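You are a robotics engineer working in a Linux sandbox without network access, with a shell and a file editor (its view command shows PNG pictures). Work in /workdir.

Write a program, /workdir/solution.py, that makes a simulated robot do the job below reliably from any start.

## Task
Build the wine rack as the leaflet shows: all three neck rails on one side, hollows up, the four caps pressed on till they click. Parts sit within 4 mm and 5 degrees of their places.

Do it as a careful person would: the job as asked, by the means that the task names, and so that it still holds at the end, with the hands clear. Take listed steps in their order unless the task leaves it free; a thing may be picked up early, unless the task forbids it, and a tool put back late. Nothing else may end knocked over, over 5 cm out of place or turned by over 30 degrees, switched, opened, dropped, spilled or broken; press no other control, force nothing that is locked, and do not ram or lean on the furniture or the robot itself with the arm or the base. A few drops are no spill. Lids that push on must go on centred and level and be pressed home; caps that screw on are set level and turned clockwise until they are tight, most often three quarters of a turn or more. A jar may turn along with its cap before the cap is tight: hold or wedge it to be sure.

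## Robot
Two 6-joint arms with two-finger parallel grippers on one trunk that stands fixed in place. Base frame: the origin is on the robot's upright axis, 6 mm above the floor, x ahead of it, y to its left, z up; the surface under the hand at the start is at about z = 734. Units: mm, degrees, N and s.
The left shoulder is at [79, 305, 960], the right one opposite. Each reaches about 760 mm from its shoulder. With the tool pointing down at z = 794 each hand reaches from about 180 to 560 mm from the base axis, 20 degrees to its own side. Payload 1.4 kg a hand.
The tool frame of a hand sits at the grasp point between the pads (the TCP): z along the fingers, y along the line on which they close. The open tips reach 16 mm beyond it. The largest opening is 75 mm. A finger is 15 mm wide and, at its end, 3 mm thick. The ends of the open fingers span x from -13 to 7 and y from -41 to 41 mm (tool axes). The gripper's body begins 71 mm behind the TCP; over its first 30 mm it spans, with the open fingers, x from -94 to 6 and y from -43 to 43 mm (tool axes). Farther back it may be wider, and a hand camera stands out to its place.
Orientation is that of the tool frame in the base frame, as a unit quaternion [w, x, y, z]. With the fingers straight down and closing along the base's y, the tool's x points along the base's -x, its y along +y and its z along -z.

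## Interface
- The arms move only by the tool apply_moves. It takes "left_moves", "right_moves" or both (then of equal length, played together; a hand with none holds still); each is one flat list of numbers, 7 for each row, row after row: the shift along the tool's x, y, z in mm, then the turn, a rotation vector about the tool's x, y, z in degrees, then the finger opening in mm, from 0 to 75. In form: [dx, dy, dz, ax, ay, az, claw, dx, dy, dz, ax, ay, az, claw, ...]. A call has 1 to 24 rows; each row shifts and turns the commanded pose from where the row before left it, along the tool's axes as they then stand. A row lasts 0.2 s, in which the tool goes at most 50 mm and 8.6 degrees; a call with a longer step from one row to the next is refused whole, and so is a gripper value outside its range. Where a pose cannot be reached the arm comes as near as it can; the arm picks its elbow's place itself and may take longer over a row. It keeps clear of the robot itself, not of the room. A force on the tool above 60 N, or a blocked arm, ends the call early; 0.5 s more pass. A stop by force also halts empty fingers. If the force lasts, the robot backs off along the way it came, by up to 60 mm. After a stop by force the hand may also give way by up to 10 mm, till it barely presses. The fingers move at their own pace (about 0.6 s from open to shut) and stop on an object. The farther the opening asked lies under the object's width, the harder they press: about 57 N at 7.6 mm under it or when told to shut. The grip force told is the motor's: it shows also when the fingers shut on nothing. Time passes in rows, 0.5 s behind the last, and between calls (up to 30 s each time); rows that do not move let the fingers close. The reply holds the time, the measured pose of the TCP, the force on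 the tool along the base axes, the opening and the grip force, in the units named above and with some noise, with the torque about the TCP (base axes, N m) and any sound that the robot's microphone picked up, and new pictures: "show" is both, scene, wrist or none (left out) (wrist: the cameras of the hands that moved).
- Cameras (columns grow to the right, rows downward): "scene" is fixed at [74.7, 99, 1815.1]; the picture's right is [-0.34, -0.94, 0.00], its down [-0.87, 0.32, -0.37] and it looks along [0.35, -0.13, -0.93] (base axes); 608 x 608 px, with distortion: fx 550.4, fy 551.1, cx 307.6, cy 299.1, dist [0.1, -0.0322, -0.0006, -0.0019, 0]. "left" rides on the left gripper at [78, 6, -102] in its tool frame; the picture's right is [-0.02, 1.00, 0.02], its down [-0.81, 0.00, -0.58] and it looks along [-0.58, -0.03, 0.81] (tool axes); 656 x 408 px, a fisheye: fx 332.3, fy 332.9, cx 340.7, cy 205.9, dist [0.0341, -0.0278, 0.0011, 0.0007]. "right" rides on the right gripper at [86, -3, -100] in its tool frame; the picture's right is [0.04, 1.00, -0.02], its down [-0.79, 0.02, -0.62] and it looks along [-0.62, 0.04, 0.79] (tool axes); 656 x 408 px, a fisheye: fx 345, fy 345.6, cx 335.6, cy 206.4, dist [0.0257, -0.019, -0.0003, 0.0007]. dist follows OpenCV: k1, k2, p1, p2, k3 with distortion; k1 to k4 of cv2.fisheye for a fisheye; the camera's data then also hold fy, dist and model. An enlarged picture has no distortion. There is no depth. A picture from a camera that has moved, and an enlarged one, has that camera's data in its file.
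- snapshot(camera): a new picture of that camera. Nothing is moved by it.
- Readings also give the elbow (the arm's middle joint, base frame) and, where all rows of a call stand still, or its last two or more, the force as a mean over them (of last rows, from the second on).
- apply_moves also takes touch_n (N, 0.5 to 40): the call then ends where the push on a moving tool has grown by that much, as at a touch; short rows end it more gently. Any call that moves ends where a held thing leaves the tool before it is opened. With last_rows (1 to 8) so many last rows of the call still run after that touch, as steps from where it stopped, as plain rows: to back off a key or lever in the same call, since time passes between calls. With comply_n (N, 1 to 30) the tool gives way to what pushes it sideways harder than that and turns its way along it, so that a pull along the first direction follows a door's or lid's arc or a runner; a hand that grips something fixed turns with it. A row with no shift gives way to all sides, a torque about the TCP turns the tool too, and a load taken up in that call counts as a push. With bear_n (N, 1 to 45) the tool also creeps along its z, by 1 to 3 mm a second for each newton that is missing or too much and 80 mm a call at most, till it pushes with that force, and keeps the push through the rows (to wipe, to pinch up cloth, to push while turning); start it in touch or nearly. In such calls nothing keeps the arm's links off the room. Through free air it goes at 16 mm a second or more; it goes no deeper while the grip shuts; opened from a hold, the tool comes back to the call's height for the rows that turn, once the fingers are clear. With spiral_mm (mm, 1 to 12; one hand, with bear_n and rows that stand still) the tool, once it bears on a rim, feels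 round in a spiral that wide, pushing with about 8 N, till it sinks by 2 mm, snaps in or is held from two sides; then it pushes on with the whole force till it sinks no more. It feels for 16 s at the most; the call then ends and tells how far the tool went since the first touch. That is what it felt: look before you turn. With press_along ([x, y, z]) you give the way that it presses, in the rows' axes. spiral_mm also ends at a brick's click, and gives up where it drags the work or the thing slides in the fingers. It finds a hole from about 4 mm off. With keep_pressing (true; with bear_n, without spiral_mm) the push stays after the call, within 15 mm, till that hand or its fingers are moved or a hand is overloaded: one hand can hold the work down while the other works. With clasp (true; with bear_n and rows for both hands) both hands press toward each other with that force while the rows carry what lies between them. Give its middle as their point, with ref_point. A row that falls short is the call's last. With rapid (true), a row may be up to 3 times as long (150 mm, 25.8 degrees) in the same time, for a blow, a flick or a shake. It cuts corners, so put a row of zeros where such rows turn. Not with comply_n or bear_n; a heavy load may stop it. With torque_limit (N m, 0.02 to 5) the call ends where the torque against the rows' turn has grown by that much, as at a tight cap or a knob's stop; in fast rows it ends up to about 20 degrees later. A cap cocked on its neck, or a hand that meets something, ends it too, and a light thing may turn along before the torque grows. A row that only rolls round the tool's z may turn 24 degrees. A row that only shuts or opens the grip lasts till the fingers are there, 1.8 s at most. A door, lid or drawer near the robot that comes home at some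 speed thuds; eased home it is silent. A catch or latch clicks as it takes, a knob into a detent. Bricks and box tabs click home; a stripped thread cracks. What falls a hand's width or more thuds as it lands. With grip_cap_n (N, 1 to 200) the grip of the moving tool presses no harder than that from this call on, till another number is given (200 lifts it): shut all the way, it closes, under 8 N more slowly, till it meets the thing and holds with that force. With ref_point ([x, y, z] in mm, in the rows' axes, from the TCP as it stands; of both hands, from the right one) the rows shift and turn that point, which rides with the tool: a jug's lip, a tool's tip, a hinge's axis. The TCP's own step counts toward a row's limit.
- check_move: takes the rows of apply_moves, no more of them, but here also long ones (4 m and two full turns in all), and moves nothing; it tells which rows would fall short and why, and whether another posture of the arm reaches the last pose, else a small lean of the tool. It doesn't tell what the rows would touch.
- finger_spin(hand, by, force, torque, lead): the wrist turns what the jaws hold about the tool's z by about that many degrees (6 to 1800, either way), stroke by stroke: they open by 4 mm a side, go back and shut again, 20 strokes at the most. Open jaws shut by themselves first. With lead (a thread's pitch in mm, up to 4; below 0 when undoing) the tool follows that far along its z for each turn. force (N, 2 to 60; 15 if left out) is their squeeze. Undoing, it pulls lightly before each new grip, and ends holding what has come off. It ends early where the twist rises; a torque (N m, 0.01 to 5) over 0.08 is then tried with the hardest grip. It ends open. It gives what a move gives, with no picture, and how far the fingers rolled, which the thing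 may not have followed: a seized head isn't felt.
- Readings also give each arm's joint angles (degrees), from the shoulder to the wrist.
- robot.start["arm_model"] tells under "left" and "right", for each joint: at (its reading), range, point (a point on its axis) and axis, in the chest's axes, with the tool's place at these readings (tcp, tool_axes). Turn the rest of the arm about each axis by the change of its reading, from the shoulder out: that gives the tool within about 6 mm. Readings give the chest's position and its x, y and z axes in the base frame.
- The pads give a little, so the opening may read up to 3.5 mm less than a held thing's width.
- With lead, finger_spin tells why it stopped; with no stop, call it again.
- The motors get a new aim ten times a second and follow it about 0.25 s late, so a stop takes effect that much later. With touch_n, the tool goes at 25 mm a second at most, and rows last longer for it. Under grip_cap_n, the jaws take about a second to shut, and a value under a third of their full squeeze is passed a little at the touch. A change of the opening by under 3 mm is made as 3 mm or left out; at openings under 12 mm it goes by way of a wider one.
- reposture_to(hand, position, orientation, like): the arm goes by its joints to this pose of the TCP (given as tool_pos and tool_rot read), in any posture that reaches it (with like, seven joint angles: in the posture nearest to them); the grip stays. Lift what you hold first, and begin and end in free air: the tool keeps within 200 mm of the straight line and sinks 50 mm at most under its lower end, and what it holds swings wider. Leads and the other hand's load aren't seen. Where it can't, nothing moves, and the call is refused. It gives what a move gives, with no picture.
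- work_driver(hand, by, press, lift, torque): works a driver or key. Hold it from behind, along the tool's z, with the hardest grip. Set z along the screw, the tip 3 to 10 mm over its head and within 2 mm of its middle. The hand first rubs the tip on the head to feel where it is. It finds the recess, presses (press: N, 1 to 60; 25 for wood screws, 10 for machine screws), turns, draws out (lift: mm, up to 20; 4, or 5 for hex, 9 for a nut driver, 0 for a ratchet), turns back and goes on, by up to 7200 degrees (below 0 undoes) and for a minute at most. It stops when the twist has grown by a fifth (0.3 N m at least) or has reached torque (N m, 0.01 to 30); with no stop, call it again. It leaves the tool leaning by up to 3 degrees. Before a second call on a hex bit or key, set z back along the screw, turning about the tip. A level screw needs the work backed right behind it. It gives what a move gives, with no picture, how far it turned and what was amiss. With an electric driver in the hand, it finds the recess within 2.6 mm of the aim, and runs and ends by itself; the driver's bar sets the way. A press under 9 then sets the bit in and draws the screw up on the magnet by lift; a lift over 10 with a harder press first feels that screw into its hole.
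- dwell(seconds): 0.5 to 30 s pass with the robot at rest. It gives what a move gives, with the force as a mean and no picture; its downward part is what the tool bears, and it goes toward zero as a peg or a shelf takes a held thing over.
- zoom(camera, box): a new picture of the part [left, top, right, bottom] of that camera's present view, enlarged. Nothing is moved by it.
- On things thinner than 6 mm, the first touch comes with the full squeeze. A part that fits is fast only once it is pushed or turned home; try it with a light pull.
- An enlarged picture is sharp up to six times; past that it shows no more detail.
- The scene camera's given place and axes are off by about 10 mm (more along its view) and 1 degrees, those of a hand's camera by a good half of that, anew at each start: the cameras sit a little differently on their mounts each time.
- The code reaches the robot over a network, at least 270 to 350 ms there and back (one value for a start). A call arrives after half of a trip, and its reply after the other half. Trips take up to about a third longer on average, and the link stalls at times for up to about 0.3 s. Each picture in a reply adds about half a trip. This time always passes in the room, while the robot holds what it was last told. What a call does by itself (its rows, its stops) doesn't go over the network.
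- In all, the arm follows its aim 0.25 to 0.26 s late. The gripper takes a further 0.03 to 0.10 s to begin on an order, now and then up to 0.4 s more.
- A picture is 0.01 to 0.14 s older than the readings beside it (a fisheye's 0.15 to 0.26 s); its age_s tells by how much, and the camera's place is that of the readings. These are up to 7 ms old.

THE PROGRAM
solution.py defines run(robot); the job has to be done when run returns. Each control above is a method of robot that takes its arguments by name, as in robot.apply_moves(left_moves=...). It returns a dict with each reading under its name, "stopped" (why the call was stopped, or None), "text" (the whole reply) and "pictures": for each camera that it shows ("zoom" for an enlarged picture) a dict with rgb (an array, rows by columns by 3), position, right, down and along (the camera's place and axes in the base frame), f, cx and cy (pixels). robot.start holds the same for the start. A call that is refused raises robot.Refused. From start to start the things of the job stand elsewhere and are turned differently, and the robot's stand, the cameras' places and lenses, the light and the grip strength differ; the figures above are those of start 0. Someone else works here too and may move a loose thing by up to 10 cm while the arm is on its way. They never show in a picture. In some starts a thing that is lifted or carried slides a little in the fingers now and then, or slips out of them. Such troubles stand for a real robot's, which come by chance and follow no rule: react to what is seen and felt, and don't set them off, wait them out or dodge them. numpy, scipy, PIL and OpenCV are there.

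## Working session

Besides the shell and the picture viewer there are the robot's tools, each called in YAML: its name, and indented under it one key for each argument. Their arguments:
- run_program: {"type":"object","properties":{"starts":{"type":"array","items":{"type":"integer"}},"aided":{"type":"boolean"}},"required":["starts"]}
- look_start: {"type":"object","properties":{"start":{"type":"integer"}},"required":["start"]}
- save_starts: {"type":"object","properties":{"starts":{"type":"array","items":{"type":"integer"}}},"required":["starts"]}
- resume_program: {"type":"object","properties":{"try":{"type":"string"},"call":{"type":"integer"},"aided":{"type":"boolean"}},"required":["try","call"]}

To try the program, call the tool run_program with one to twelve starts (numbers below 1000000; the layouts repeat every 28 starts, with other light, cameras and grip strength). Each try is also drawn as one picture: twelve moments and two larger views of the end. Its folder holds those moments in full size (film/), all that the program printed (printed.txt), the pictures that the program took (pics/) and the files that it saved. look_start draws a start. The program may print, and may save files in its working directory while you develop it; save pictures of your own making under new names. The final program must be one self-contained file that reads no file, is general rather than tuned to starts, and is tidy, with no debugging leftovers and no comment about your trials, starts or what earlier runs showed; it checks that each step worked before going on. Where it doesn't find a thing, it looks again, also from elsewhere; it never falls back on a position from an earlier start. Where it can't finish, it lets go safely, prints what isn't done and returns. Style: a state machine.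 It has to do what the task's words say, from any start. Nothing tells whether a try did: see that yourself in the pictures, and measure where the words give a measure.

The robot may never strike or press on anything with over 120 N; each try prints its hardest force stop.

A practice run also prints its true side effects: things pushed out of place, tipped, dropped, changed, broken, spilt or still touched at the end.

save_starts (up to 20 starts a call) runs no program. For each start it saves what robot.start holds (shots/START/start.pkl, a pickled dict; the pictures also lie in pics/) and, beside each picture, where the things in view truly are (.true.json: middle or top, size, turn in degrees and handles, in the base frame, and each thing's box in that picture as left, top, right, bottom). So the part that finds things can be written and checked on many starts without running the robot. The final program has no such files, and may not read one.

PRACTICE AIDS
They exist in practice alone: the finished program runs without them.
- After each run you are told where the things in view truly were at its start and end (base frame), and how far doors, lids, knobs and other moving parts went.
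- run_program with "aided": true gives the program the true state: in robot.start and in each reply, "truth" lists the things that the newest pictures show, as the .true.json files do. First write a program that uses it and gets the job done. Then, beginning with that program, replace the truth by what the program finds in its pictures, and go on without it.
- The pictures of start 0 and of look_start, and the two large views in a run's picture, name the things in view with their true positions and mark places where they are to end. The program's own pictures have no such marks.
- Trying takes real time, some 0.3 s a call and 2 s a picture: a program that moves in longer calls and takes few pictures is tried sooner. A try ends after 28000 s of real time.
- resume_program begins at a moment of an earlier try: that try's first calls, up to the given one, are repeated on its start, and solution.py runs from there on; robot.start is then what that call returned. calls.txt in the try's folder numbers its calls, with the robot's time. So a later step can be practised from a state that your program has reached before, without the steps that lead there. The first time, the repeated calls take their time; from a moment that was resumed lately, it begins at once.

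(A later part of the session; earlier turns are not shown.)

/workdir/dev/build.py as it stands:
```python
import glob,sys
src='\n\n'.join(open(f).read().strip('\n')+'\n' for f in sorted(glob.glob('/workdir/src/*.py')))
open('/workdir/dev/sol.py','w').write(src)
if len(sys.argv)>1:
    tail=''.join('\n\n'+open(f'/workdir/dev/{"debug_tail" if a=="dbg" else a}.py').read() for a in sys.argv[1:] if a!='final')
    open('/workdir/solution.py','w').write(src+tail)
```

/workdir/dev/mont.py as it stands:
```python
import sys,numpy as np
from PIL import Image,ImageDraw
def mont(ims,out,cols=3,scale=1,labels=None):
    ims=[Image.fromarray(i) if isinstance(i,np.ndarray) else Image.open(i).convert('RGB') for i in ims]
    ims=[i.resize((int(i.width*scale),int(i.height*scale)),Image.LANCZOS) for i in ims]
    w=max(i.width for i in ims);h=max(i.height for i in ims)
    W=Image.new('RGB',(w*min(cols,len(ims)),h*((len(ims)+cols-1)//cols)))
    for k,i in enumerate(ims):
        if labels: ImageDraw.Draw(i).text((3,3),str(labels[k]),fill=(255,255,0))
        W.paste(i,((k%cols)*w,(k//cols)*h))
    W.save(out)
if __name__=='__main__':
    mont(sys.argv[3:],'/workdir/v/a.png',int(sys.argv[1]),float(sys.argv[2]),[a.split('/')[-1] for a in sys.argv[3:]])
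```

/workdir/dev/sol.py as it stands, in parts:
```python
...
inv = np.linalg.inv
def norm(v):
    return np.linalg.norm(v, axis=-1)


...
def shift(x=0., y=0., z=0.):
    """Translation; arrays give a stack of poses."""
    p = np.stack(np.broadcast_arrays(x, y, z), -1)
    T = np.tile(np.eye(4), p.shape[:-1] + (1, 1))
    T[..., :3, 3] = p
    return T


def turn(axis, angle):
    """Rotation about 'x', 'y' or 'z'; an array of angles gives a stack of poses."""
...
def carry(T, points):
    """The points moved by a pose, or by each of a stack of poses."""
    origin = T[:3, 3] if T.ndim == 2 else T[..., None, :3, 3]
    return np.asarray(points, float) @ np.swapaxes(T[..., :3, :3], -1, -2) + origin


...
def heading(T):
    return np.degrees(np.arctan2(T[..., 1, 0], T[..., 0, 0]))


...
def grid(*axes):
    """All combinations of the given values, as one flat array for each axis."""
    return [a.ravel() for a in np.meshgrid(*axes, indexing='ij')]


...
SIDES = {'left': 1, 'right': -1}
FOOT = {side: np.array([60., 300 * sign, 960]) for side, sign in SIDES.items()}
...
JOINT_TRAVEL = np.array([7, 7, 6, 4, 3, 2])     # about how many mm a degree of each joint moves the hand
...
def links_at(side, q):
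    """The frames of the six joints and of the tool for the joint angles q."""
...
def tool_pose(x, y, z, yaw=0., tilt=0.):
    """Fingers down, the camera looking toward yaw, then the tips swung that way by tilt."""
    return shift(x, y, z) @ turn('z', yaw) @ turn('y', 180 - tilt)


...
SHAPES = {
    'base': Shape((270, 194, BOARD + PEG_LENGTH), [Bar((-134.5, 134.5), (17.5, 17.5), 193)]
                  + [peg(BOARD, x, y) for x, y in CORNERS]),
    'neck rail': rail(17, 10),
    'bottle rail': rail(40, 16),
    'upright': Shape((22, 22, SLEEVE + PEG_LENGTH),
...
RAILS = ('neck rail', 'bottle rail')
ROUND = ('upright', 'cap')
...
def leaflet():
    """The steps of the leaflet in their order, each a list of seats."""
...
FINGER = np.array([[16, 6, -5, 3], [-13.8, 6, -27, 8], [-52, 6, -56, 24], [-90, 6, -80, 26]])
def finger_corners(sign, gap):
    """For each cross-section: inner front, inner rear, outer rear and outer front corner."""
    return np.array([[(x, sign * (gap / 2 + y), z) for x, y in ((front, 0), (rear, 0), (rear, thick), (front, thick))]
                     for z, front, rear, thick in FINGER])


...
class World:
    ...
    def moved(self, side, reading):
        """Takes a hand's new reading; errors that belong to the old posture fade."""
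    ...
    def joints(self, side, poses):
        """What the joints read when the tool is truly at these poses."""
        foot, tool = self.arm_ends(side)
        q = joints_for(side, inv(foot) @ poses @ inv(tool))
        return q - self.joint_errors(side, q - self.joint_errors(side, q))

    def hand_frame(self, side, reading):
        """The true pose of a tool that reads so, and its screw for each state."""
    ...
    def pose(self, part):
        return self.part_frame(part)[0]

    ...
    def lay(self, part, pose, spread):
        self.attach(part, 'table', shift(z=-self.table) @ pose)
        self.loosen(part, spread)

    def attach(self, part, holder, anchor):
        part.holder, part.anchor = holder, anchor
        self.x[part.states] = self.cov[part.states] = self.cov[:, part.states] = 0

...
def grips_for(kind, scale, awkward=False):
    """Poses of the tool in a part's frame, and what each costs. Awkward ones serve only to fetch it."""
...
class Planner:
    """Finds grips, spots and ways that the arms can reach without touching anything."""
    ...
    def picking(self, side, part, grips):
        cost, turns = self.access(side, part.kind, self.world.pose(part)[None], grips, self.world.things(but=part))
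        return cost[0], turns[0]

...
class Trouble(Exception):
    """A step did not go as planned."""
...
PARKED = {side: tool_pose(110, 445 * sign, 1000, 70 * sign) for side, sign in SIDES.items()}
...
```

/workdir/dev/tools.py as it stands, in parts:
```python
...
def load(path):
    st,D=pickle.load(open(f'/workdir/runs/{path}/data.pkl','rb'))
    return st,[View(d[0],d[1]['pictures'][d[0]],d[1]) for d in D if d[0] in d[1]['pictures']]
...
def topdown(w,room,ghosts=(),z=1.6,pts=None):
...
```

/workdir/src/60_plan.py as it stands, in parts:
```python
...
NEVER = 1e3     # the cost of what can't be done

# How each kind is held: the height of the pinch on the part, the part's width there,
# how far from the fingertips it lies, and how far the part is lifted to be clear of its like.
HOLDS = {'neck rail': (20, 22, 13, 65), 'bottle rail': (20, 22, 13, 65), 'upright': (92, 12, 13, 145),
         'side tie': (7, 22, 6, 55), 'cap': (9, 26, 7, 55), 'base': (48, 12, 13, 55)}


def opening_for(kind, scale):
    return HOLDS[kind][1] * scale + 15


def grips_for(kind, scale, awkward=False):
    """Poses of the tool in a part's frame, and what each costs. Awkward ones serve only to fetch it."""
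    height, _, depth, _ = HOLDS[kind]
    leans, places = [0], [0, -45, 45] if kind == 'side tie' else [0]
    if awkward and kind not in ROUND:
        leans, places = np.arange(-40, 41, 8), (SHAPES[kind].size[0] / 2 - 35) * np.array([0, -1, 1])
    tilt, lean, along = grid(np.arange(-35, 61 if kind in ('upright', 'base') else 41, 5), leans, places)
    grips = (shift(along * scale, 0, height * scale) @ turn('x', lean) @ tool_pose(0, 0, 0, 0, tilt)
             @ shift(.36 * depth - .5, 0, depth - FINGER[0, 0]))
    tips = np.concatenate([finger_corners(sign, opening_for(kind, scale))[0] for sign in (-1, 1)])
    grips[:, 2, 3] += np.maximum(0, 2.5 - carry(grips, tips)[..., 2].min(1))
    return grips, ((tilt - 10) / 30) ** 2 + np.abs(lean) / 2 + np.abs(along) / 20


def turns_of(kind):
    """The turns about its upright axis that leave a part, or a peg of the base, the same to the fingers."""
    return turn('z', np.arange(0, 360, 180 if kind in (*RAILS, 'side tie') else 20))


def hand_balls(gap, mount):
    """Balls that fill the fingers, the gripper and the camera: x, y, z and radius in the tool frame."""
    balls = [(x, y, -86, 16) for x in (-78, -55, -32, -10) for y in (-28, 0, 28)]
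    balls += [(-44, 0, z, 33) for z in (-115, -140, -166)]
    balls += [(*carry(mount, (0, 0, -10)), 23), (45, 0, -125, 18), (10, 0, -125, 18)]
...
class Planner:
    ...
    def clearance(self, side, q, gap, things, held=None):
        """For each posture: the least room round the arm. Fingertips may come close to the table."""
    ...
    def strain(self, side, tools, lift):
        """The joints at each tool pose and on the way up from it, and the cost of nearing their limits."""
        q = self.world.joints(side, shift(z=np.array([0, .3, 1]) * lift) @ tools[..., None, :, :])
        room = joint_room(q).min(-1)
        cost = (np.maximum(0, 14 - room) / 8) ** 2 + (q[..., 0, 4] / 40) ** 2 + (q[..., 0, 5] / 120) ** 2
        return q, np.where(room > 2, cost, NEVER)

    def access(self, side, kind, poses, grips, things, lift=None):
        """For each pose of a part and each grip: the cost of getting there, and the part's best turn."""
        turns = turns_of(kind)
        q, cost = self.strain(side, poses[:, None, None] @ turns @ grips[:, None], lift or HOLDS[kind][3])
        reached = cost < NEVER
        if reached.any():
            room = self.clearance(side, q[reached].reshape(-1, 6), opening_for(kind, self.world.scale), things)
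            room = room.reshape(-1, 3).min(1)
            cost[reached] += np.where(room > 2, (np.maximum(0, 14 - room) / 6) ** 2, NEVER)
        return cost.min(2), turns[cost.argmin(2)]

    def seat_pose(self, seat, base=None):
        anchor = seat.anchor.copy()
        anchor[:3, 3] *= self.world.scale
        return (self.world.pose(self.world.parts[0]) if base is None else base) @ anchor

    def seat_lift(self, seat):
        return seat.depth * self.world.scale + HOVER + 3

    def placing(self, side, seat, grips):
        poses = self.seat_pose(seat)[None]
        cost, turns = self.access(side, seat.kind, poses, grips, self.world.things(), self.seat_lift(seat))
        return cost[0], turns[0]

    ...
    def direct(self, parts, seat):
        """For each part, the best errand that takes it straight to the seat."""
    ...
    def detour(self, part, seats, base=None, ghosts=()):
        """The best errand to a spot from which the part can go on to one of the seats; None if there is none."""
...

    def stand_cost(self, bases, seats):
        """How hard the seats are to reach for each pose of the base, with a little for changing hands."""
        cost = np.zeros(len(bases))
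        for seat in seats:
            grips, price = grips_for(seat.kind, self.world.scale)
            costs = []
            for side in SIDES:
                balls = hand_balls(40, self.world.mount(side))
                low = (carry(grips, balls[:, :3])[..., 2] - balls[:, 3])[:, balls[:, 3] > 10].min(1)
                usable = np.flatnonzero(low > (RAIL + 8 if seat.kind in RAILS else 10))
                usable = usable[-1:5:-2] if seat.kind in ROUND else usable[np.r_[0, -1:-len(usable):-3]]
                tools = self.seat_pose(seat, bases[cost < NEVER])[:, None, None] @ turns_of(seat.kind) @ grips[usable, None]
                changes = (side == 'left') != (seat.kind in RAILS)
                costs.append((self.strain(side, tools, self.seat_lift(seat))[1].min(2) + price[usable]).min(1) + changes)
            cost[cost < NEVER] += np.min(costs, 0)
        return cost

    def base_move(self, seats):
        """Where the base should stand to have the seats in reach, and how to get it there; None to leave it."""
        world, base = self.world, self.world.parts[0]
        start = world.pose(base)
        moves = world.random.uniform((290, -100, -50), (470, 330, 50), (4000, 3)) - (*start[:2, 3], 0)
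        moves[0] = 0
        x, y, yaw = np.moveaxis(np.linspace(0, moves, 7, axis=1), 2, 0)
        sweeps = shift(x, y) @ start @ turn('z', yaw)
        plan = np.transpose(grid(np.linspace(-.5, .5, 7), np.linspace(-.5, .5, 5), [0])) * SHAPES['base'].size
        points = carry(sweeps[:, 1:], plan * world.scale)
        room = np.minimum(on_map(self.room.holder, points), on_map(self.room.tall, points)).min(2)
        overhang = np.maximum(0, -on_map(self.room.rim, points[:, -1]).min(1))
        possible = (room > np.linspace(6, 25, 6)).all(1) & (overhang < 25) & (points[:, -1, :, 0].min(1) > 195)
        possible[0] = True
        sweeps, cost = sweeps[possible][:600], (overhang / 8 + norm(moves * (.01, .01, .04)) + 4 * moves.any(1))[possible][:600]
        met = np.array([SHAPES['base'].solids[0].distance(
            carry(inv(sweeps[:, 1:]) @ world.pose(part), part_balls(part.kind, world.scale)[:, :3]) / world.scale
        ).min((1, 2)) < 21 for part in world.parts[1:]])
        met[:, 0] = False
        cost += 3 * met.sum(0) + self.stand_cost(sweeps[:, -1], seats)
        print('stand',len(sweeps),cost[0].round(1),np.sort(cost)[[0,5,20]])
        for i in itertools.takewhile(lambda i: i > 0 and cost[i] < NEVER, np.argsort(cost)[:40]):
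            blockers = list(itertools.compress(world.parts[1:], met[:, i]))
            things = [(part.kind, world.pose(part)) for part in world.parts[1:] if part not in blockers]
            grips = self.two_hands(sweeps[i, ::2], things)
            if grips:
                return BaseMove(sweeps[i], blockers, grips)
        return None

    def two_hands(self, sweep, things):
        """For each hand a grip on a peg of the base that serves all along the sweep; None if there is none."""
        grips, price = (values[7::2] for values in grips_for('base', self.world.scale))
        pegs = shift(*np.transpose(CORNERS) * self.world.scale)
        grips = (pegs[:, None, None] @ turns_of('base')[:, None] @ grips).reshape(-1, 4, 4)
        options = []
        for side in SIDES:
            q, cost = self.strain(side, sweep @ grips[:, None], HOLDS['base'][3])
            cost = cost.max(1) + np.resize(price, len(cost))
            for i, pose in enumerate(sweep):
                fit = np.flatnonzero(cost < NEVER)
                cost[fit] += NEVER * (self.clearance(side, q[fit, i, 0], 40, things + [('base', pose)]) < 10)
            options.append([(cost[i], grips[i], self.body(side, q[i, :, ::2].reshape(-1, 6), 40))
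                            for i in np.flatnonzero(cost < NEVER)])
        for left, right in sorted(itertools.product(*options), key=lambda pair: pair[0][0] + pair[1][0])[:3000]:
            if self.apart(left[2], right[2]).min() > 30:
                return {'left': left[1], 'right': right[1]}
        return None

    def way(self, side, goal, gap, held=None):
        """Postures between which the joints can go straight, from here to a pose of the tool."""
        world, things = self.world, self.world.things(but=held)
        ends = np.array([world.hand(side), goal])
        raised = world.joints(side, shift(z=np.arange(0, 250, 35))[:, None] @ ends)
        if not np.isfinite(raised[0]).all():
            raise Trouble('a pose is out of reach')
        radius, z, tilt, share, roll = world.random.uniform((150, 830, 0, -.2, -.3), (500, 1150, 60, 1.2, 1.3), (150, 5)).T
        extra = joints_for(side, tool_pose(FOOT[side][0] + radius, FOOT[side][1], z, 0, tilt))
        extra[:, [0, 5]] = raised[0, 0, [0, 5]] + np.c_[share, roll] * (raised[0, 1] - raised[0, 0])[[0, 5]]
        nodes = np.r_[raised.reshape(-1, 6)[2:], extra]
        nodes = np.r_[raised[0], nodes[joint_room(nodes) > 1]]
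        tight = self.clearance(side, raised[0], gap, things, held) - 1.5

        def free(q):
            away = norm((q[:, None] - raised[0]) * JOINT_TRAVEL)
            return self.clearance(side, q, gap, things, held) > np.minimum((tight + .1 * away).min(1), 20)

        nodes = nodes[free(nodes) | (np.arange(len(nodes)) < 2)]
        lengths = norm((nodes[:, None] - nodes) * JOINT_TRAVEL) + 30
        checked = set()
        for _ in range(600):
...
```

View /workdir/v/a.png

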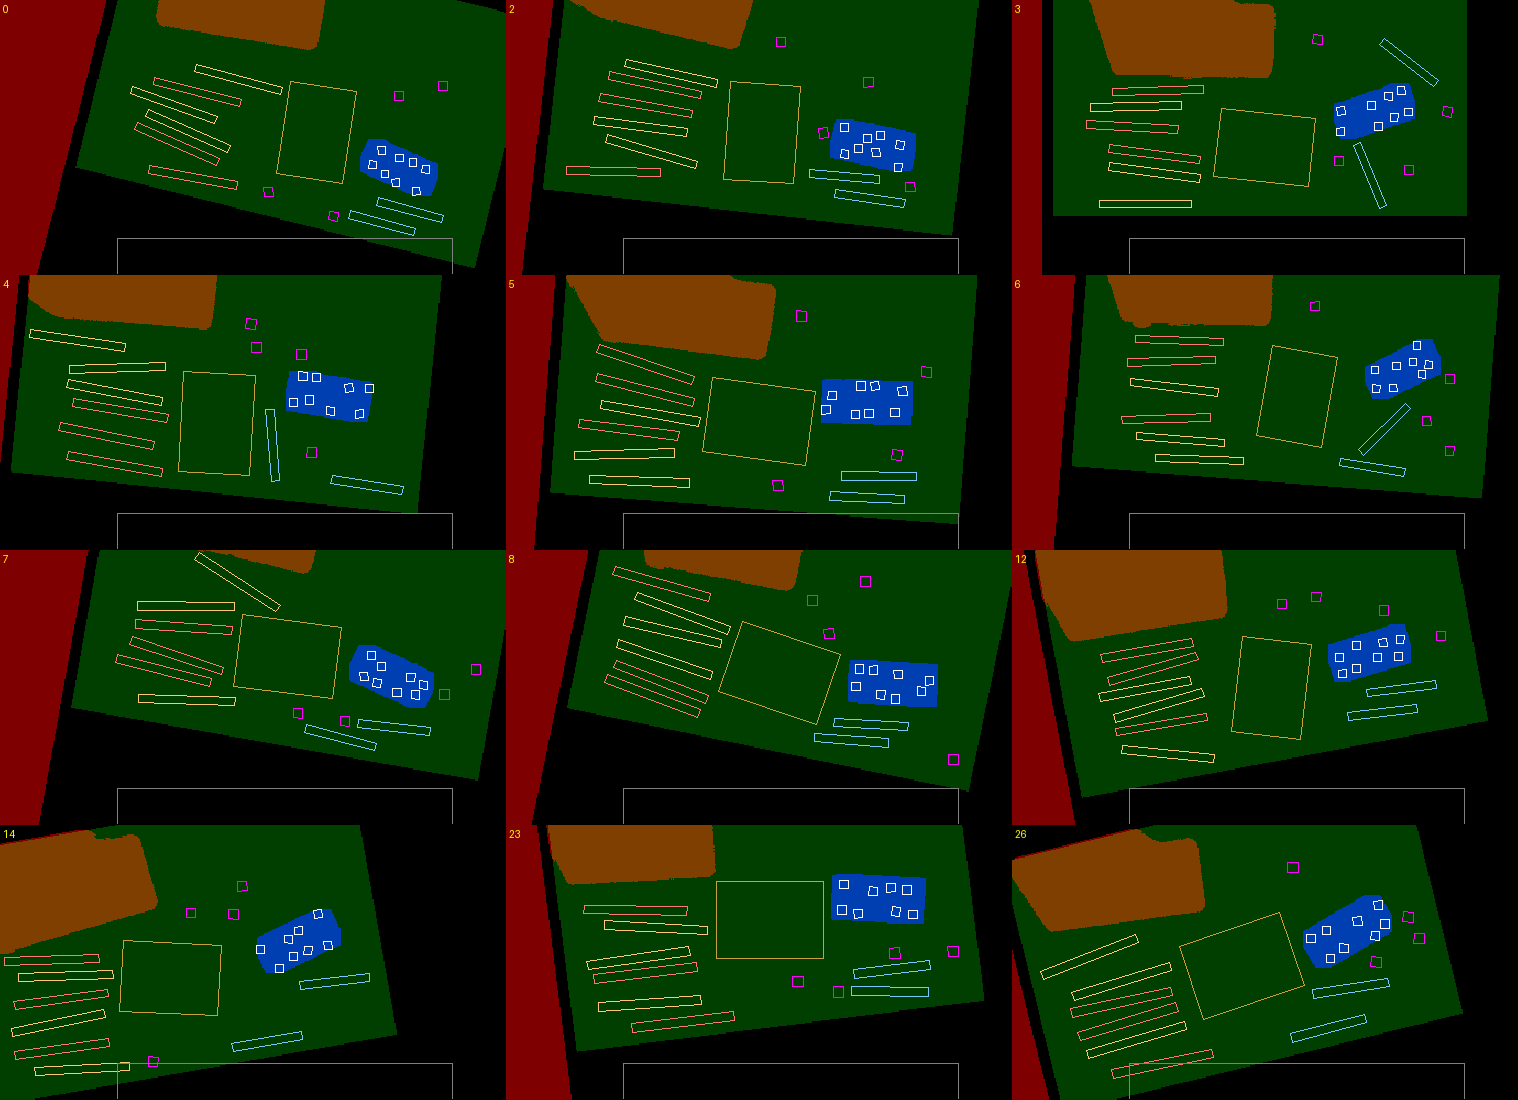

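```bash
cd /workdir/dev && cat > t16.py <<'EOF'
from tools import *
for n in (0,1,2,3,4,5,6,7,8,9,12,14,17,19,23,26):
    w,room=pickle.load(open(f'world{n}.pkl','rb'));pl=Planner(w,room)
    for h in SIDES: w.moved(h,PARKED[h])
    out=[]
    for p in w.parts[1:]:
        T=w.pose(p);r=min(norm((T[:3,3]-FOOT[h])[:2]) for h in SIDES)
        g,price=grips_for(p.kind,w.scale,True)
        c=min((pl.picking(h,p,g)[0]+price).min() for h in SIDES)
        if c>8 and p.kind!='upright' or r>660: out.append(f'{p.kind[0]}({T[0,3]:.0f},{T[1,3]:.0f}) r{r:.0f} c{c:.0f}')
    print(n,round(w.scale,2),round(w.table),' '.join(out),flush=True)
st,_=load('009_start28');print(st['arm_model']['left'])
EOF
python t16.py
```

```text
0 0.94 742 
1 0.98 746 
2 0.99 749 b(608,327) r549 c14 c(692,27) r689 c1000
3 0.96 732 c(699,-57) r684 c1000
4 1.01 740 b(629,566) r628 c9 c(590,-45) r588 c1000
5 1.05 753 c(695,-29) r691 c1000
6 0.92 748 n(628,321) r568 c9 c(722,-50) r707 c1000
7 1.01 741 b(654,270) r595 c14 b(719,129) r681 c26
8 1.04 745 n(715,353) r657 c20 c(669,-59) r655 c1000 c(721,-204) r668 c1000
9 1.02 747 b(658,320) r598 c12
12 0.97 731 c(659,40) r653 c1000 c(678,-53) r666 c1000 c(642,-237) r585 c1000
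14 0.99 741 c(162,359) r118 c1000
17 0.95 742 
19 1.02 747 n(187,266) r132 c11
23 1.08 740 
26 1.07 733 n(156,366) r117 c1000 c(691,11) r694 c1000
{'at': [-13.3, 6.66, 0.0, 102.32, 71.14, 90.58, -13.16], 'range': [[-148.0, 173.0], [-88.0, 118.0], [0.0, 0.0], [2.0, 175.0], [-88.0, 88.0], [2.0, 178.0], [-118.0, 118.0]], 'point': [[60.0, 300.0, -40.9], [79.5, 304.6, 0.0], [79.5, 304.6, 0.0], [109.3, 311.6, 262.2], [353.7, 369.4, 239.3], [392.0, 378.5, 165.2], [353.4, 369.7, 130.0]], 'axis': [[0.0, 0.0, -1.0], [-0.23, 0.9732, 0.0], [0.0, 0.0, 0.0], [-0.23, 0.9732, 0.0], [-0.23, 0.9732, 0.0], [0.9732, 0.23, -0.0021], [0.0044, -0.0094, 0.9999]], 'slides': [False, False, False, False, False, False, False], 'tcp': [308.9, 370.9, -0.8], 'tool_axes': [[-1.0, -0.0024, 0.0044], [-0.0024, 1.0, 0.0094], [-0.0044, 0.0094, -0.9999]]}
```

```bash
cd /workdir && python - <<'EOF'
import re
p='src/60_plan.py';s=open(p).read()
s=s.replace("""    if awkward and kind not in ROUND:
        leans, places = np.arange(-40, 41, 8), (SHAPES[kind].size[0] / 2 - 35) * np.array([0, -1, 1])
""","""    if awkward and kind not in ROUND:
        leans, places = np.arange(-40, 41, 8), (SHAPES[kind].size[0] / 2 - 35) * np.array([0, -1, 1])
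    elif awkward and kind == 'cap':
        leans = np.arange(-32, 33, 8)
""")
s=s.replace("(470, 330, 50), (4000, 3))","(470, 330, 50), (16000, 3))").replace("(overhang < 25)","(overhang < 35)").replace("[:600]","[:3000]")
s=s.replace("""        raised = world.joints(side, shift(z=np.arange(0, 250, 35))[:, None] @ ends)
""","""        steps = shift(z=np.arange(0, 250, 30))[:, None]
        raised = world.joints(side, np.r_[steps @ ends, ends @ inv(steps[1:4])])
""")
s=s.replace("""        tight = self.clearance(side, raised[0], gap, things, held) - 1.5
""","""        tight = np.minimum(self.clearance(side, raised[0], gap, things, held) - 1.5, 6)
""")
s=s.replace("""            away = norm((q[:, None] - raised[0]) * JOINT_TRAVEL)
            return self.clearance(side, q, gap, things, held) > np.minimum((tight + .1 * away).min(1), 20)
""","""            away = np.maximum(0, norm((q[:, None] - raised[0]) * JOINT_TRAVEL) - 90)
            return self.clearance(side, q, gap, things, held) > np.minimum((tight + .15 * away).min(1), 20)
""")
s=s.replace('''    def stand_cost(self''','''    def rack(self, seats, base=None):
        """The things that will fill these seats."""
        return [(seat.kind, self.seat_pose(seat, base)) for seat in seats]

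    def cut_off(self, part, seats):
        """Whether the rack will keep both hands from a part when its turn comes."""
        grips, pose = grips_for(part.kind, self.world.scale)[0], self.world.pose(part)[None]
        things = self.rack(seats) + self.world.things()[:1]
        return min(self.access(side, part.kind, pose, grips, things)[0].min() for side in SIDES) > 6

    def next_errand(self, steps):
        """What to do next toward the first step of the leaflet that isn't done."""
        world, seats = self.world, sum(steps, [])
        middle = world.pose(world.parts[0])[:2, 3]
        loose = sorted((part for part in world.parts[1:] if part.holder == 'table'),
                       key=lambda part: norm(world.pose(part)[:2, 3] - middle))
        for part in loose:
            if part.kind in ('side tie', 'cap') and self.cut_off(part, seats):
                errand = self.detour(part, [seat for seat in seats if seat.kind == part.kind], ghosts=self.rack(seats))
                if errand:
                    return errand
        step = next(filter(None, ([seat for seat in step if not seat.part] for step in steps)))
        seat = max(step, key=lambda seat: min(
            self.placing(side, seat, grips_for(seat.kind, world.scale)[0], self.rack(set(step) - {seat}))[0].min()
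            + 5 * ((side == 'left') != (seat.kind in RAILS)) for side in SIDES))
        loose = [part for part in loose if part.kind == seat.kind]
        errands = self.direct(loose, seat) or [errand for part in loose
                                               if (errand := self.detour(part, [seat], ghosts=self.rack(seats)))]
        if not errands:
            raise Trouble(f'no {seat.kind} can be brought to its place')
        return min(errands, key=lambda errand: errand.cost + loose.index(errand.part))

    def stand_cost(self''')
s=s.replace('''    def placing(self, side, seat, grips):
        poses = self.seat_pose(seat)[None]
        cost, turns = self.access(side, seat.kind, poses, grips, self.world.things(), self.seat_lift(seat))
''','''    def placing(self, side, seat, grips, ghosts=()):
        poses, things = self.seat_pose(seat)[None], self.world.things() + list(ghosts)
        cost, turns = self.access(side, seat.kind, poses, grips, things, self.seat_lift(seat))
''')
open(p,'w').write(s)
EOF
cat > dev/t14.py <<'EOF'
from tools import *
def tiltof(g): return round(np.degrees(np.arcsin(np.clip(g[2,0],-1,1)))),round(np.degrees(np.arcsin(g[2,1]))),round(g[0,3])
for n in map(int,sys.argv[1:]):
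  try:
    w,room=pickle.load(open(f'world{n}.pkl','rb'));pl=Planner(w,room);S=leaflet();t=time.time();log=[]
    for h in SIDES: w.moved(h,PARKED[h])
    def sethand(h,T): w.readings[h]=links_at(h,w.joints(h,T))[6]
    def do(e):
        k=e.part.kind;T=w.pose(e.part)@e.grip;o=opening_for(k,w.scale);lift=pl.seat_lift(e.seat) if e.seat else HOLDS[k][3]
        log.append(f"{'' if e.seat else '~'}{k[0]}{e.side[0].upper()}{e.cost:.0f}:{tiltof(e.grip)[0] if e.seat else tiltof(e.grip)}")
        a=pl.way(e.side,shift(z=55)@T,o);sethand(e.side,shift(z=HOLDS[k][3])@T);w.attach(e.part,e.side,inv(e.grip))
        goal=(pl.seat_pose(e.seat) if e.seat else shift(z=w.table))@e.goal
        b=pl.way(e.side,shift(z=lift)@goal@e.grip,o-15,e.part);sethand(e.side,goal@e.grip)
        if e.seat: w.attach(e.part,w.parts[0],e.seat.anchor@e.goal);e.seat.part=e.part
        else: w.lay(e.part,goal,0)
        pl.way(e.side,w.hand_frame(e.side,PARKED[e.side])[0],o);w.readings[e.side]=PARKED[e.side]
    m=pl.base_move(S[4]+S[5]+S[6]);B=w.pose(w.parts[0]);log.append(f'{time.time()-t:.0f}s')
    allseats=sum(S,[])
    if m:
        log.append(f'move {B[:2,3].round()} {heading(B)%180:.0f} -> {m.sweep[-1][:2,3].round()} {heading(m.sweep[-1])%180:.0f} {[b.kind for b in m.blockers]}');B=m.sweep[-1]
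        for p in m.blockers: do(pl.detour(p,[s for s in allseats if s.kind==p.kind],B,pl.rack(allseats,B)+[('base',T) for T in m.sweep]))
        w.lay(w.parts[0],B,0)
    log.append('|')
    while not all(s.part for s in allseats):
        do(pl.next_errand(S))
        if len(log)>45: raise Trouble('loop')
    print(n,round(time.time()-t),' '.join(log),flush=True)
  except Exception as ex:
    import traceback
    pickle.dump((w,room),open(f'/tmp/fail{n}.pkl','wb'))
    print(n,' '.join(log),'EXC',repr(ex),[f.lineno for f in traceback.extract_tb(ex.__traceback__)],flush=True)
EOF
python dev/build.py && cd dev && (timeout 570 python t14.py 0 1 2 3 4 5 6 7 > /tmp/a.txt 2>&1 & timeout 570 python t14.py 8 9 12 14 17 19 23 26 > /tmp/b.txt 2>&1; wait; cat /tmp/a.txt /tmp/b.txt)
```

```text
stand 3000 1000.0 [13.72 14.58 15.37]
0 23 11s move [446. -85.] 172 -> [411. -30.] 143 [] | bL4:-10 nL3:-5 uR1:-25 uR0:-15 uR0:-10 uR0:-5 bL1:-20 nL1:-15 uR0:-25 uR2:-35 uR0:-15 uR0:-10 ~bL12:(-10, 16, 5) bL2:-40 nL2:-25 sR2:-30 ~sR3:(20, 0, 2) sR0:-20 cR3:-40 cR1:-20 cR1:-30 cL4:-30
stand 1839 1000.0 [21.22 22.64 23.54]
1 5s move [612. -10.] 11 -> [396.  40.] 142 ['cap'] ~cR0:(-10, 0, -3) | nL2:0 bL2:0 uR1:-35 uR1:-30 uR0:-10 uR0:-20 nL0:-10 bL2:-10 uR1:-40 uR1:-45 uR0:-20 uR0:-15 nL1:-25 ~bL8:(10, -8, -4) bL0:-25 sR2:-35 sR2:-30 EXC Trouble('no cap can be brought to its place') [25, 1164]
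stand 3000 1000.0 [19.03 19.86 20.94]
2 22 6s move [445.  78.] 176 -> [374.  79.] 5 [] | ~cL18:(-33, 32, -6) nL2:0 bL2:0 uL1:-35 uR0:-15 uL1:-45 uR0:-20 nL1:-15 bL0:-5 uL2:-50 uR0:-15 uL3:-55 uR0:-30 nL9:-30 ~bL6:(-15, -8, -5) bL0:-20 ~sL6:(-20, 0, 5) sL5:30 sR2:-25 cL2:-30 cR5:-40 cR1:-25 ~cR4:(-10, 0, -1) cL1:-25
stand 3000 1000.0 [14.61 14.78 15.12]
3 18 8s move [405.  87.] 84 -> [337.  33.] 99 [] | ~cR14:(-36, -24, -6) nL2:0 bL2:0 uR0:-30 uR0:-15 uR0:-10 uR0:-15 nL1:-10 bL0:-5 uR1:-40 uR1:-30 uR0:-20 uR0:-20 nL5:-25 bL1:-20 sR2:-40 sR2:-35 cR3:-40 cR3:-30 cR1:-15 cR1:-20
stand 3000 1007.5 [18.39 18.6  19.45]
4 25 9s move [403. 187.] 177 -> [372. 181.] 11 [] | ~cL1:(-30, 0, -5) ~cL1:(-40, 0, -7) nL2:0 bL3:0 uL1:-30 uR0:-30 uL1:-45 uR1:-40 nL0:-5 bL1:-15 uL1:-35 uR0:-20 uR1:-45 uR2:-50 nL1:-20 ~bL10:(-33, -16, -5) bL0:-15 sL4:-40 ~sR3:(10, 0, 0) sL1:-20 cL3:-25 cL2:-25 cL2:-35 cR2:-30
stand 3000 1000.0 [22.11 22.54 23.68]
5 2s move [407.  87.] 82 -> [344.  86.] 110 ['bottle rail'] EXC AttributeError("'NoneType' object has no attribute 'part'") [21, 9]
stand 3000 1004.7 [13.38 13.77 14.47]
6 10s move [475.   1.] 170 -> [384. -51.] 126 [] | nL3:-10 bL3:-5 uR0:-20 uR0:-25 uR0:-15 uR0:-25 nL1:-15 bL1:-15 uR1:-25 uR0:-25 uR0:-25 uR1:-35 ~nL12:(-5, -16, -4) nL3:-40 bL3:-25 sR1:-25 sR5:-25 cR1:-30 cR1:-20 cR1:-20 EXC Trouble('no cap can be brought to its place') [25, 1164]
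stand 3000 1000.0 [31.18 33.45 40.47]
7 1s move [516.  -7.] 83 -> [412.  -6.] 129 ['bottle rail', 'side tie', 'cap'] ~bL1:(-5, 0, 4) ~sR1:(-10, 0, -3) ~cL0:(-10, 0, -3) | nL2:-5 bL1:0 uR1:-25 uR0:-15 uR0:-20 uR0:-30 nL1:-15 ~bL14:(-14, -24, -5) bL0:-15 uR1:-40 uR1:-15 uR0:-20 uR1:-40 EXC Trouble('no neck rail can be brought to its place') [25, 1164]
stand 3000 1000.0 [25.26 28.65 38.24]
8 16 1s move [472.  31.] 72 -> [394.  22.] 113 ['side tie'] ~sR1:(-5, 0, -3) | ~cR7:(-40, -8, -6) ~cR11:(-38, 16, -7) nL3:-5 bL1:0 uR0:-15 uL2:-55 uR0:-20 uR0:-10 nL1:-20 bL1:-20 uR1:-35 uR0:-25 uR2:-50 uR0:-20 ~nL22:(-27, -24, -104) nL2:-40 ~bL6:(-35, -8, -5) bL0:-25 sR4:-35 sR1:-25 cL4:-40 cR2:-30 cR2:-40 cR1:-20
stand 3000 1003.2 [20.12 21.19 22.29]
9 15 4s move [433.  86.] 158 -> [381.  62.] 6 [] | ~cR1:(-40, 0, -6) bL2:0 nL2:0 uR0:-25 uR1:-30 uR0:-15 uR2:-45 bL2:-25 nL2:-5 uR1:-35 uR1:-30 uR0:-20 uR2:-55 ~bL17:(-9, -24, -5) bL3:-40 nL1:-25 sL8:35 sR3:-30 cL6:-40 cR4:-40 cR2:-25 cR1:-35
stand 3000 1003.4 [16.4  16.82 17.11]
12 23 11s move [431.  69.] 173 -> [375.  64.] 124 [] | ~cL2:(-40, 0, -7) ~cR13:(-38, -16, -5) nL2:0 bL2:0 uL1:-40 uR0:-25 uR0:-15 uR0:-25 nL1:-5 bL1:-5 uR1:-45 uR1:-35 uR0:-15 uR0:-25 nL1:-20 bL1:-15 sR2:-35 sR1:-25 cL1:-20 cR1:-25 cR2:-40 cL3:-40
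stand 2149 1000.0 [19.61 19.67 19.81]
14 5s move [389. 312.] 87 -> [356. 207.] 114 [] | ~cL0:(-10, 0, -4) ~cL0:(-15, 0, -4) ~cL1:(-35, 0, -5) nL2:0 bL2:0 uL0:-20 uL0:-15 uL0:-25 uL0:-30 nL0:-5 bL0:-5 uL1:-35 uL1:-40 uL1:-45 uR1:-35 nL2:-25 ~bL1:(15, 0, -3) bL0:-20 sL0:-20 sL1:-30 cL1:-30 cL1:-25 cL1:-20 EXC Trouble('no cap can be brought to its place') [25, 1164]
stand 3000 1000.0 [19.42 19.83 20.22]
17 22 6s move [399. 217.] 87 -> [392. 216.] 120 [] | ~cL3:(5, 0, 1) ~cL0:(-15, 0, -4) nL3:0 bL2:0 uL0:-20 uL0:-20 uL0:-30 uR0:-15 nL1:-5 bL0:-5 uL1:-35 uL1:-35 uL1:-40 uR0:-25 nL3:-25 bL1:-20 sL0:-20 sL2:-40 cL2:-30 cL1:-20 cL1:-20 cR1:-30
stand 1025 1000.0 [23.98 27.73 31.87]
19 1s move [338. 228.] 101 -> [361. 234.] 119 ['cap'] ~cL0:(-10, 0, -4) | ~cL1:(-40, 0, -7) nL2:0 bL1:0 uL0:-15 uL0:-20 uL0:-20 uL1:-30 nL0:-5 bL0:-5 uL1:-30 uL1:-35 uL2:-45 uR0:-30 EXC Trouble('no neck rail can be brought to its place') [25, 1164]
stand 3000 1000.0 [29.05 31.67 33.08]
23 2s move [547.  58.] 90 -> [371.  61.] 108 ['neck rail', 'cap'] EXC AttributeError("'NoneType' object has no attribute 'part'") [21, 9]
stand 2515 1000.0 [18.4  19.17 20.38]
26 3s move [423. 150.] 109 -> [357. 144.] 111 [] | ~cL18:(-33, 32, -6) nL1:0 bL1:0 uL1:-35 uL1:-35 uR0:-25 uR0:-30 nL1:-5 bL0:-5 uL3:-60 uR1:-40 uR0:-20 uR1:-40 EXC Trouble('no neck rail can be brought to its place') [25, 1164]
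```

```bash
cd /workdir/dev && sed -i 's/np.clip(g\[2,0\]/np.clip(-g[2,0]/' t14.py && cat > t17.py <<'EOF'
from tools import *
def tiltof(g): return round(np.degrees(np.arcsin(np.clip(g[0,2],-1,1)))),round(np.degrees(np.arcsin(g[2,1]))),round(g[0,3])
ims=[]
for n in map(int,sys.argv[1:]):
    w,room=pickle.load(open(f'/tmp/fail{n}.pkl','rb'));pl=Planner(w,room)
    ims.append(topdown(w,room,z=1.1))
    for p in w.parts[1:]:
      if p.holder=='table' and p.kind!='upright':
        T=w.pose(p);g,price=grips_for(p.kind,w.scale,True)
        if min((pl.picking(h,p,g)[0]+price).min() for h in SIDES)<8: continue
        for h in SIDES:
            c=pl.picking(h,p,g)[0]+price; c0=pl.access(h,p.kind,T[None],g,[])[0][0]+price
            c1=pl.strain(h,T@turns_of(p.kind)@g[:,None],HOLDS[p.kind][3])[1].min(1)+price
            print(n,p.kind,T[:2,3].round(),h,round(norm((T[:3,3]-FOOT[h])[:2])),[(round(x.min()),tiltof(g[x.argmin()]),int((x<NEVER).sum())) for x in (c,c0,c1)])
mont(ims,'/workdir/v/a.png',3,1,sys.argv[1:])
EOF
cd .. && python - <<'EOF'
p='src/60_plan.py';s=open(p).read()
s=s.replace("np.arange(-35, 61 if kind in ('upright', 'base') else 41, 5)","np.arange(-35, 61 if kind in ('upright', 'base') else 41 + 10 * awkward, 5)")
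open(p,'w').write(s)
EOF
python dev/build.py; cd dev; python t17.py 1 5 6 7 14 19 23 26
```

```text
5 cap [695. -29.] left 715 [(21, (50, -32, -8), 1), (21, (50, -32, -8), 1), (18, (50, 32, -8), 2)]
5 cap [695. -29.] right 691 [(12, (50, -16, -8), 14), (12, (50, -16, -8), 14), (3, (50, 0, -8), 18)]
6 cap [722. -50.] left 748 [(1000, (10, 0, -4), 0), (1000, (10, 0, -4), 0), (1000, (10, 0, -4), 0)]
6 cap [722. -50.] right 707 [(1000, (10, 0, -4), 0), (15, (50, -24, -8), 4), (15, (50, -24, -8), 6)]
7 bottle rail [719. 129.] left 681 [(21, (20, -40, -5), 15), (21, (20, -40, -5), 53), (21, (20, -40, -5), 55)]
7 bottle rail [719. 129.] right 787 [(1000, (10, 0, -5), 0), (19, (50, -24, -101), 6), (19, (50, -24, -101), 6)]
14 cap [162. 359.] left 118 [(1000, (10, 0, -4), 0), (1000, (10, 0, -4), 0), (0, (0, 0, -2), 160)]
14 cap [162. 359.] right 667 [(1000, (10, 0, -4), 0), (1000, (10, 0, -4), 0), (1, (45, 0, -8), 45)]
19 neck rail [187. 266.] left 132 [(11, (-10, -8, 94), 10), (11, (-5, -16, -4), 213), (0, (0, 0, -4), 485)]
19 neck rail [187. 266.] right 580 [(11, (30, 8, -102), 14), (11, (30, 8, -102), 49), (1, (30, 0, -5), 185)]
26 neck rail [156. 366.] left 117 [(1000, (20, 0, -5), 0), (1000, (20, 0, -5), 0), (0, (-5, 0, -4), 473)]
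26 neck rail [156. 366.] right 673 [(1000, (10, 0, -5), 0), (1000, (10, 0, -5), 0), (2, (50, 0, -5), 77)]
```

```bash
cd /workdir && ls runs/008_start26/pics | head -40 | tr '\n' ' '; python dev/mont.py 2 1 runs/008_start26/pics/000_scene.png runs/008_start14/pics/000_scene.png || python dev/mont.py 2 1 shots/26/pics/000_scene.png shots/14/pics/000_scene.png
```

```text
000_left.json 000_left.png 000_right.json 000_right.png 000_scene.json 000_scene.png 003_left.json 003_left.png 005_left.json 005_left.png 006_left.json 006_left.png 008_left.json 008_left.png 009_left.json 009_left.png 010_left.json 010_left.png 012_left.json 012_left.png 015_right.json 015_right.png 016_right.json 016_right.png 018_right.json 018_right.png 019_right.json 019_right.png 021_right.json 021_right.png 022_right.json 022_right.png 024_right.json 024_right.png 
```

```bash
cd /workdir && python dev/mont.py 2 1 runs/008_start26/pics/000_scene.png runs/008_start14/pics/000_scene.png runs/008_start26/pics/005_left.png runs/008_start14/pics/012_left.png
```

```text
(no output)
```

View /workdir/v/a.png

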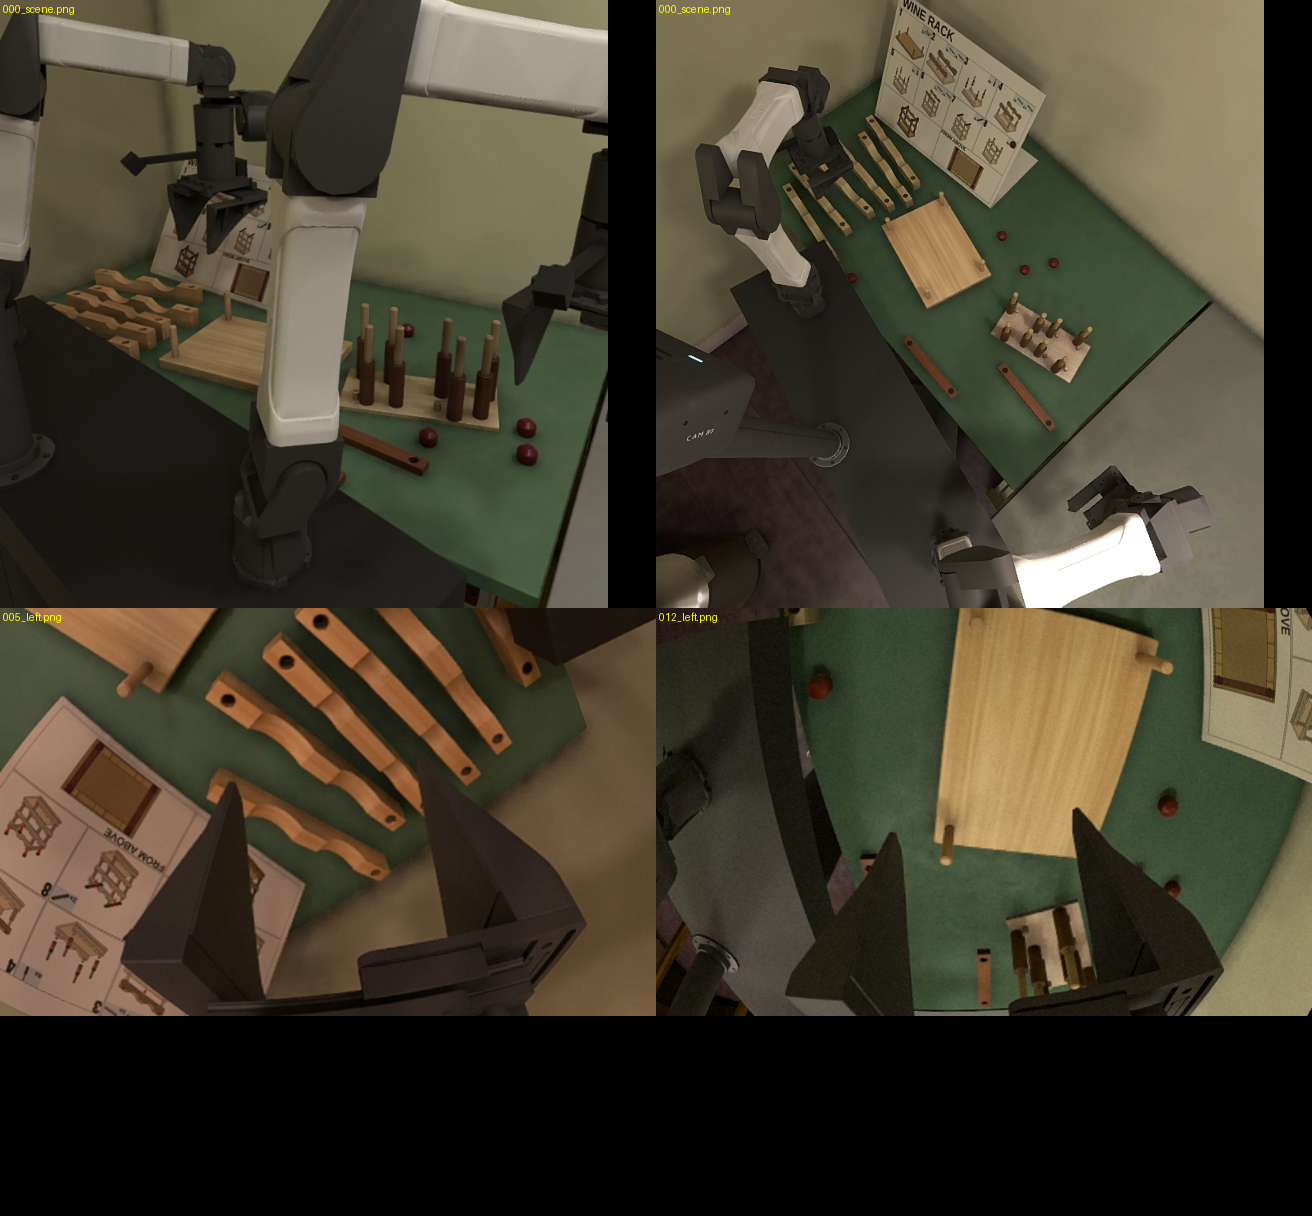

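```bash
cd /workdir && python - <<'EOF'
p='src/60_plan.py';s=open(p).read()
a=s.index("# How each kind is held");b=s.index("def turns_of")
s=s[:a]+'''# How each kind is held: the height of the pinch on the part, the part's width there,
# and how far from the fingertips it lies.
HOLDS = {'neck rail': (20, 22, 13), 'bottle rail': (20, 22, 13), 'upright': (92, 12, 13),
         'side tie': (7, 22, 6), 'cap': (9, 26, 7), 'base': (48, 12, 13)}
BY_PEG = {'upright': 145, 'base': 55}   # kinds held by a peg, and the headroom that they need


def opening_for(kind, scale):
    return HOLDS[kind][1] * scale + 16


def backed_off(tools, distance, upward):
    return shift(z=distance) @ tools if upward else tools @ shift(z=-distance)


def grips_for(kind, scale, awkward=False):
    """Poses of the tool in a part's frame, and what each costs. Awkward ones serve only to fetch it."""
    height, _, depth = HOLDS[kind]
    tilts, leans, places = np.arange(-35, 41, 5), [0], [0, -45, 45] if kind == 'side tie' else [0]
    if kind in BY_PEG:
        tilts = np.arange(-35, 61, 5)
    elif awkward:
        tilts, leans = np.arange(-45, 51, 5), np.arange(-40, 41, 8)
        places = [0] if kind == 'cap' else (SHAPES[kind].size[0] / 2 - 35) * np.array([0, -1, 1])
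    tilt, lean, along = grid(tilts, leans, places)
    grips = (shift(along * scale, 0, height * scale) @ turn('x', lean) @ tool_pose(0, 0, 0, 0, tilt)
             @ shift(.36 * depth - .5, 0, depth - FINGER[0, 0]))
    tips = np.concatenate([finger_corners(sign, opening_for(kind, scale))[0] for sign in (-1, 1)])
    grips[:, 2, 3] += np.maximum(0, 2.5 - carry(grips, tips)[..., 2].min(1))
    return grips, ((tilt - 10) / 30) ** 2 + np.abs(lean) / 2 + np.abs(along) / 20


'''+s[b:]
s=s.replace('''        """The joints at each tool pose and on the way up from it, and the cost of nearing their limits."""
        q = self.world.joints(side, shift(z=np.array([0, .3, 1]) * lift) @ tools[..., None, :, :])
''','''        """The joints at each tool pose and on the way up or back from it, and the cost of nearing their limits."""
        q = self.world.joints(side, backed_off(tools[..., None, :, :], np.array([0, .3, 1]) * (lift or 50), lift))
''')
s=s.replace("lift or HOLDS[kind][3])","lift or BY_PEG.get(kind))").replace("HOLDS['base'][3]","BY_PEG['base']")
open(p,'w').write(s)
p='dev/t14.py';s=open(p).read()
s=s.replace("else HOLDS[k][3]","else 12").replace("shift(z=55)@T,o","backed_off(T,55,k in BY_PEG),o").replace("shift(z=HOLDS[k][3])@T","shift(z=40 if k=='upright' else 12)@T")
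open(p,'w').write(s)
EOF
sed -i 's/HOLDS\[p.kind\]\[3\]/None/' dev/t17.py; python dev/build.py; cd dev; python t17.py 6 7 14 19 26
```

```text
6 cap [722. -50.] left 748 [(1000, (10, 0, -4), 0), (1000, (10, 0, -4), 0), (1000, (10, 0, -4), 0)]
6 cap [722. -50.] right 707 [(1000, (10, 0, -4), 0), (17, (50, -24, -8), 25), (14, (50, -24, -8), 28)]
7 bottle rail [719. 129.] left 681 [(21, (20, -40, -5), 14), (21, (20, -40, -5), 58), (21, (20, -40, -5), 60)]
7 bottle rail [719. 129.] right 787 [(1000, (10, 0, -5), 0), (19, (50, -24, -101), 6), (19, (50, -24, -101), 6)]
19 neck rail [187. 266.] left 132 [(11, (-10, -8, 94), 18), (11, (-10, -16, -4), 298), (0, (0, 0, -4), 528)]
19 neck rail [187. 266.] right 580 [(11, (30, 8, -102), 13), (11, (30, 16, -5), 50), (0, (25, 0, -5), 192)]
26 neck rail [156. 366.] left 117 [(9, (-35, 0, 100), 28), (9, (-35, 0, 100), 83), (0, (-5, 0, -4), 523)]
26 neck rail [156. 366.] right 673 [(1000, (10, 0, -5), 0), (21, (35, 24, -107), 7), (2, (50, 0, -5), 81)]
```

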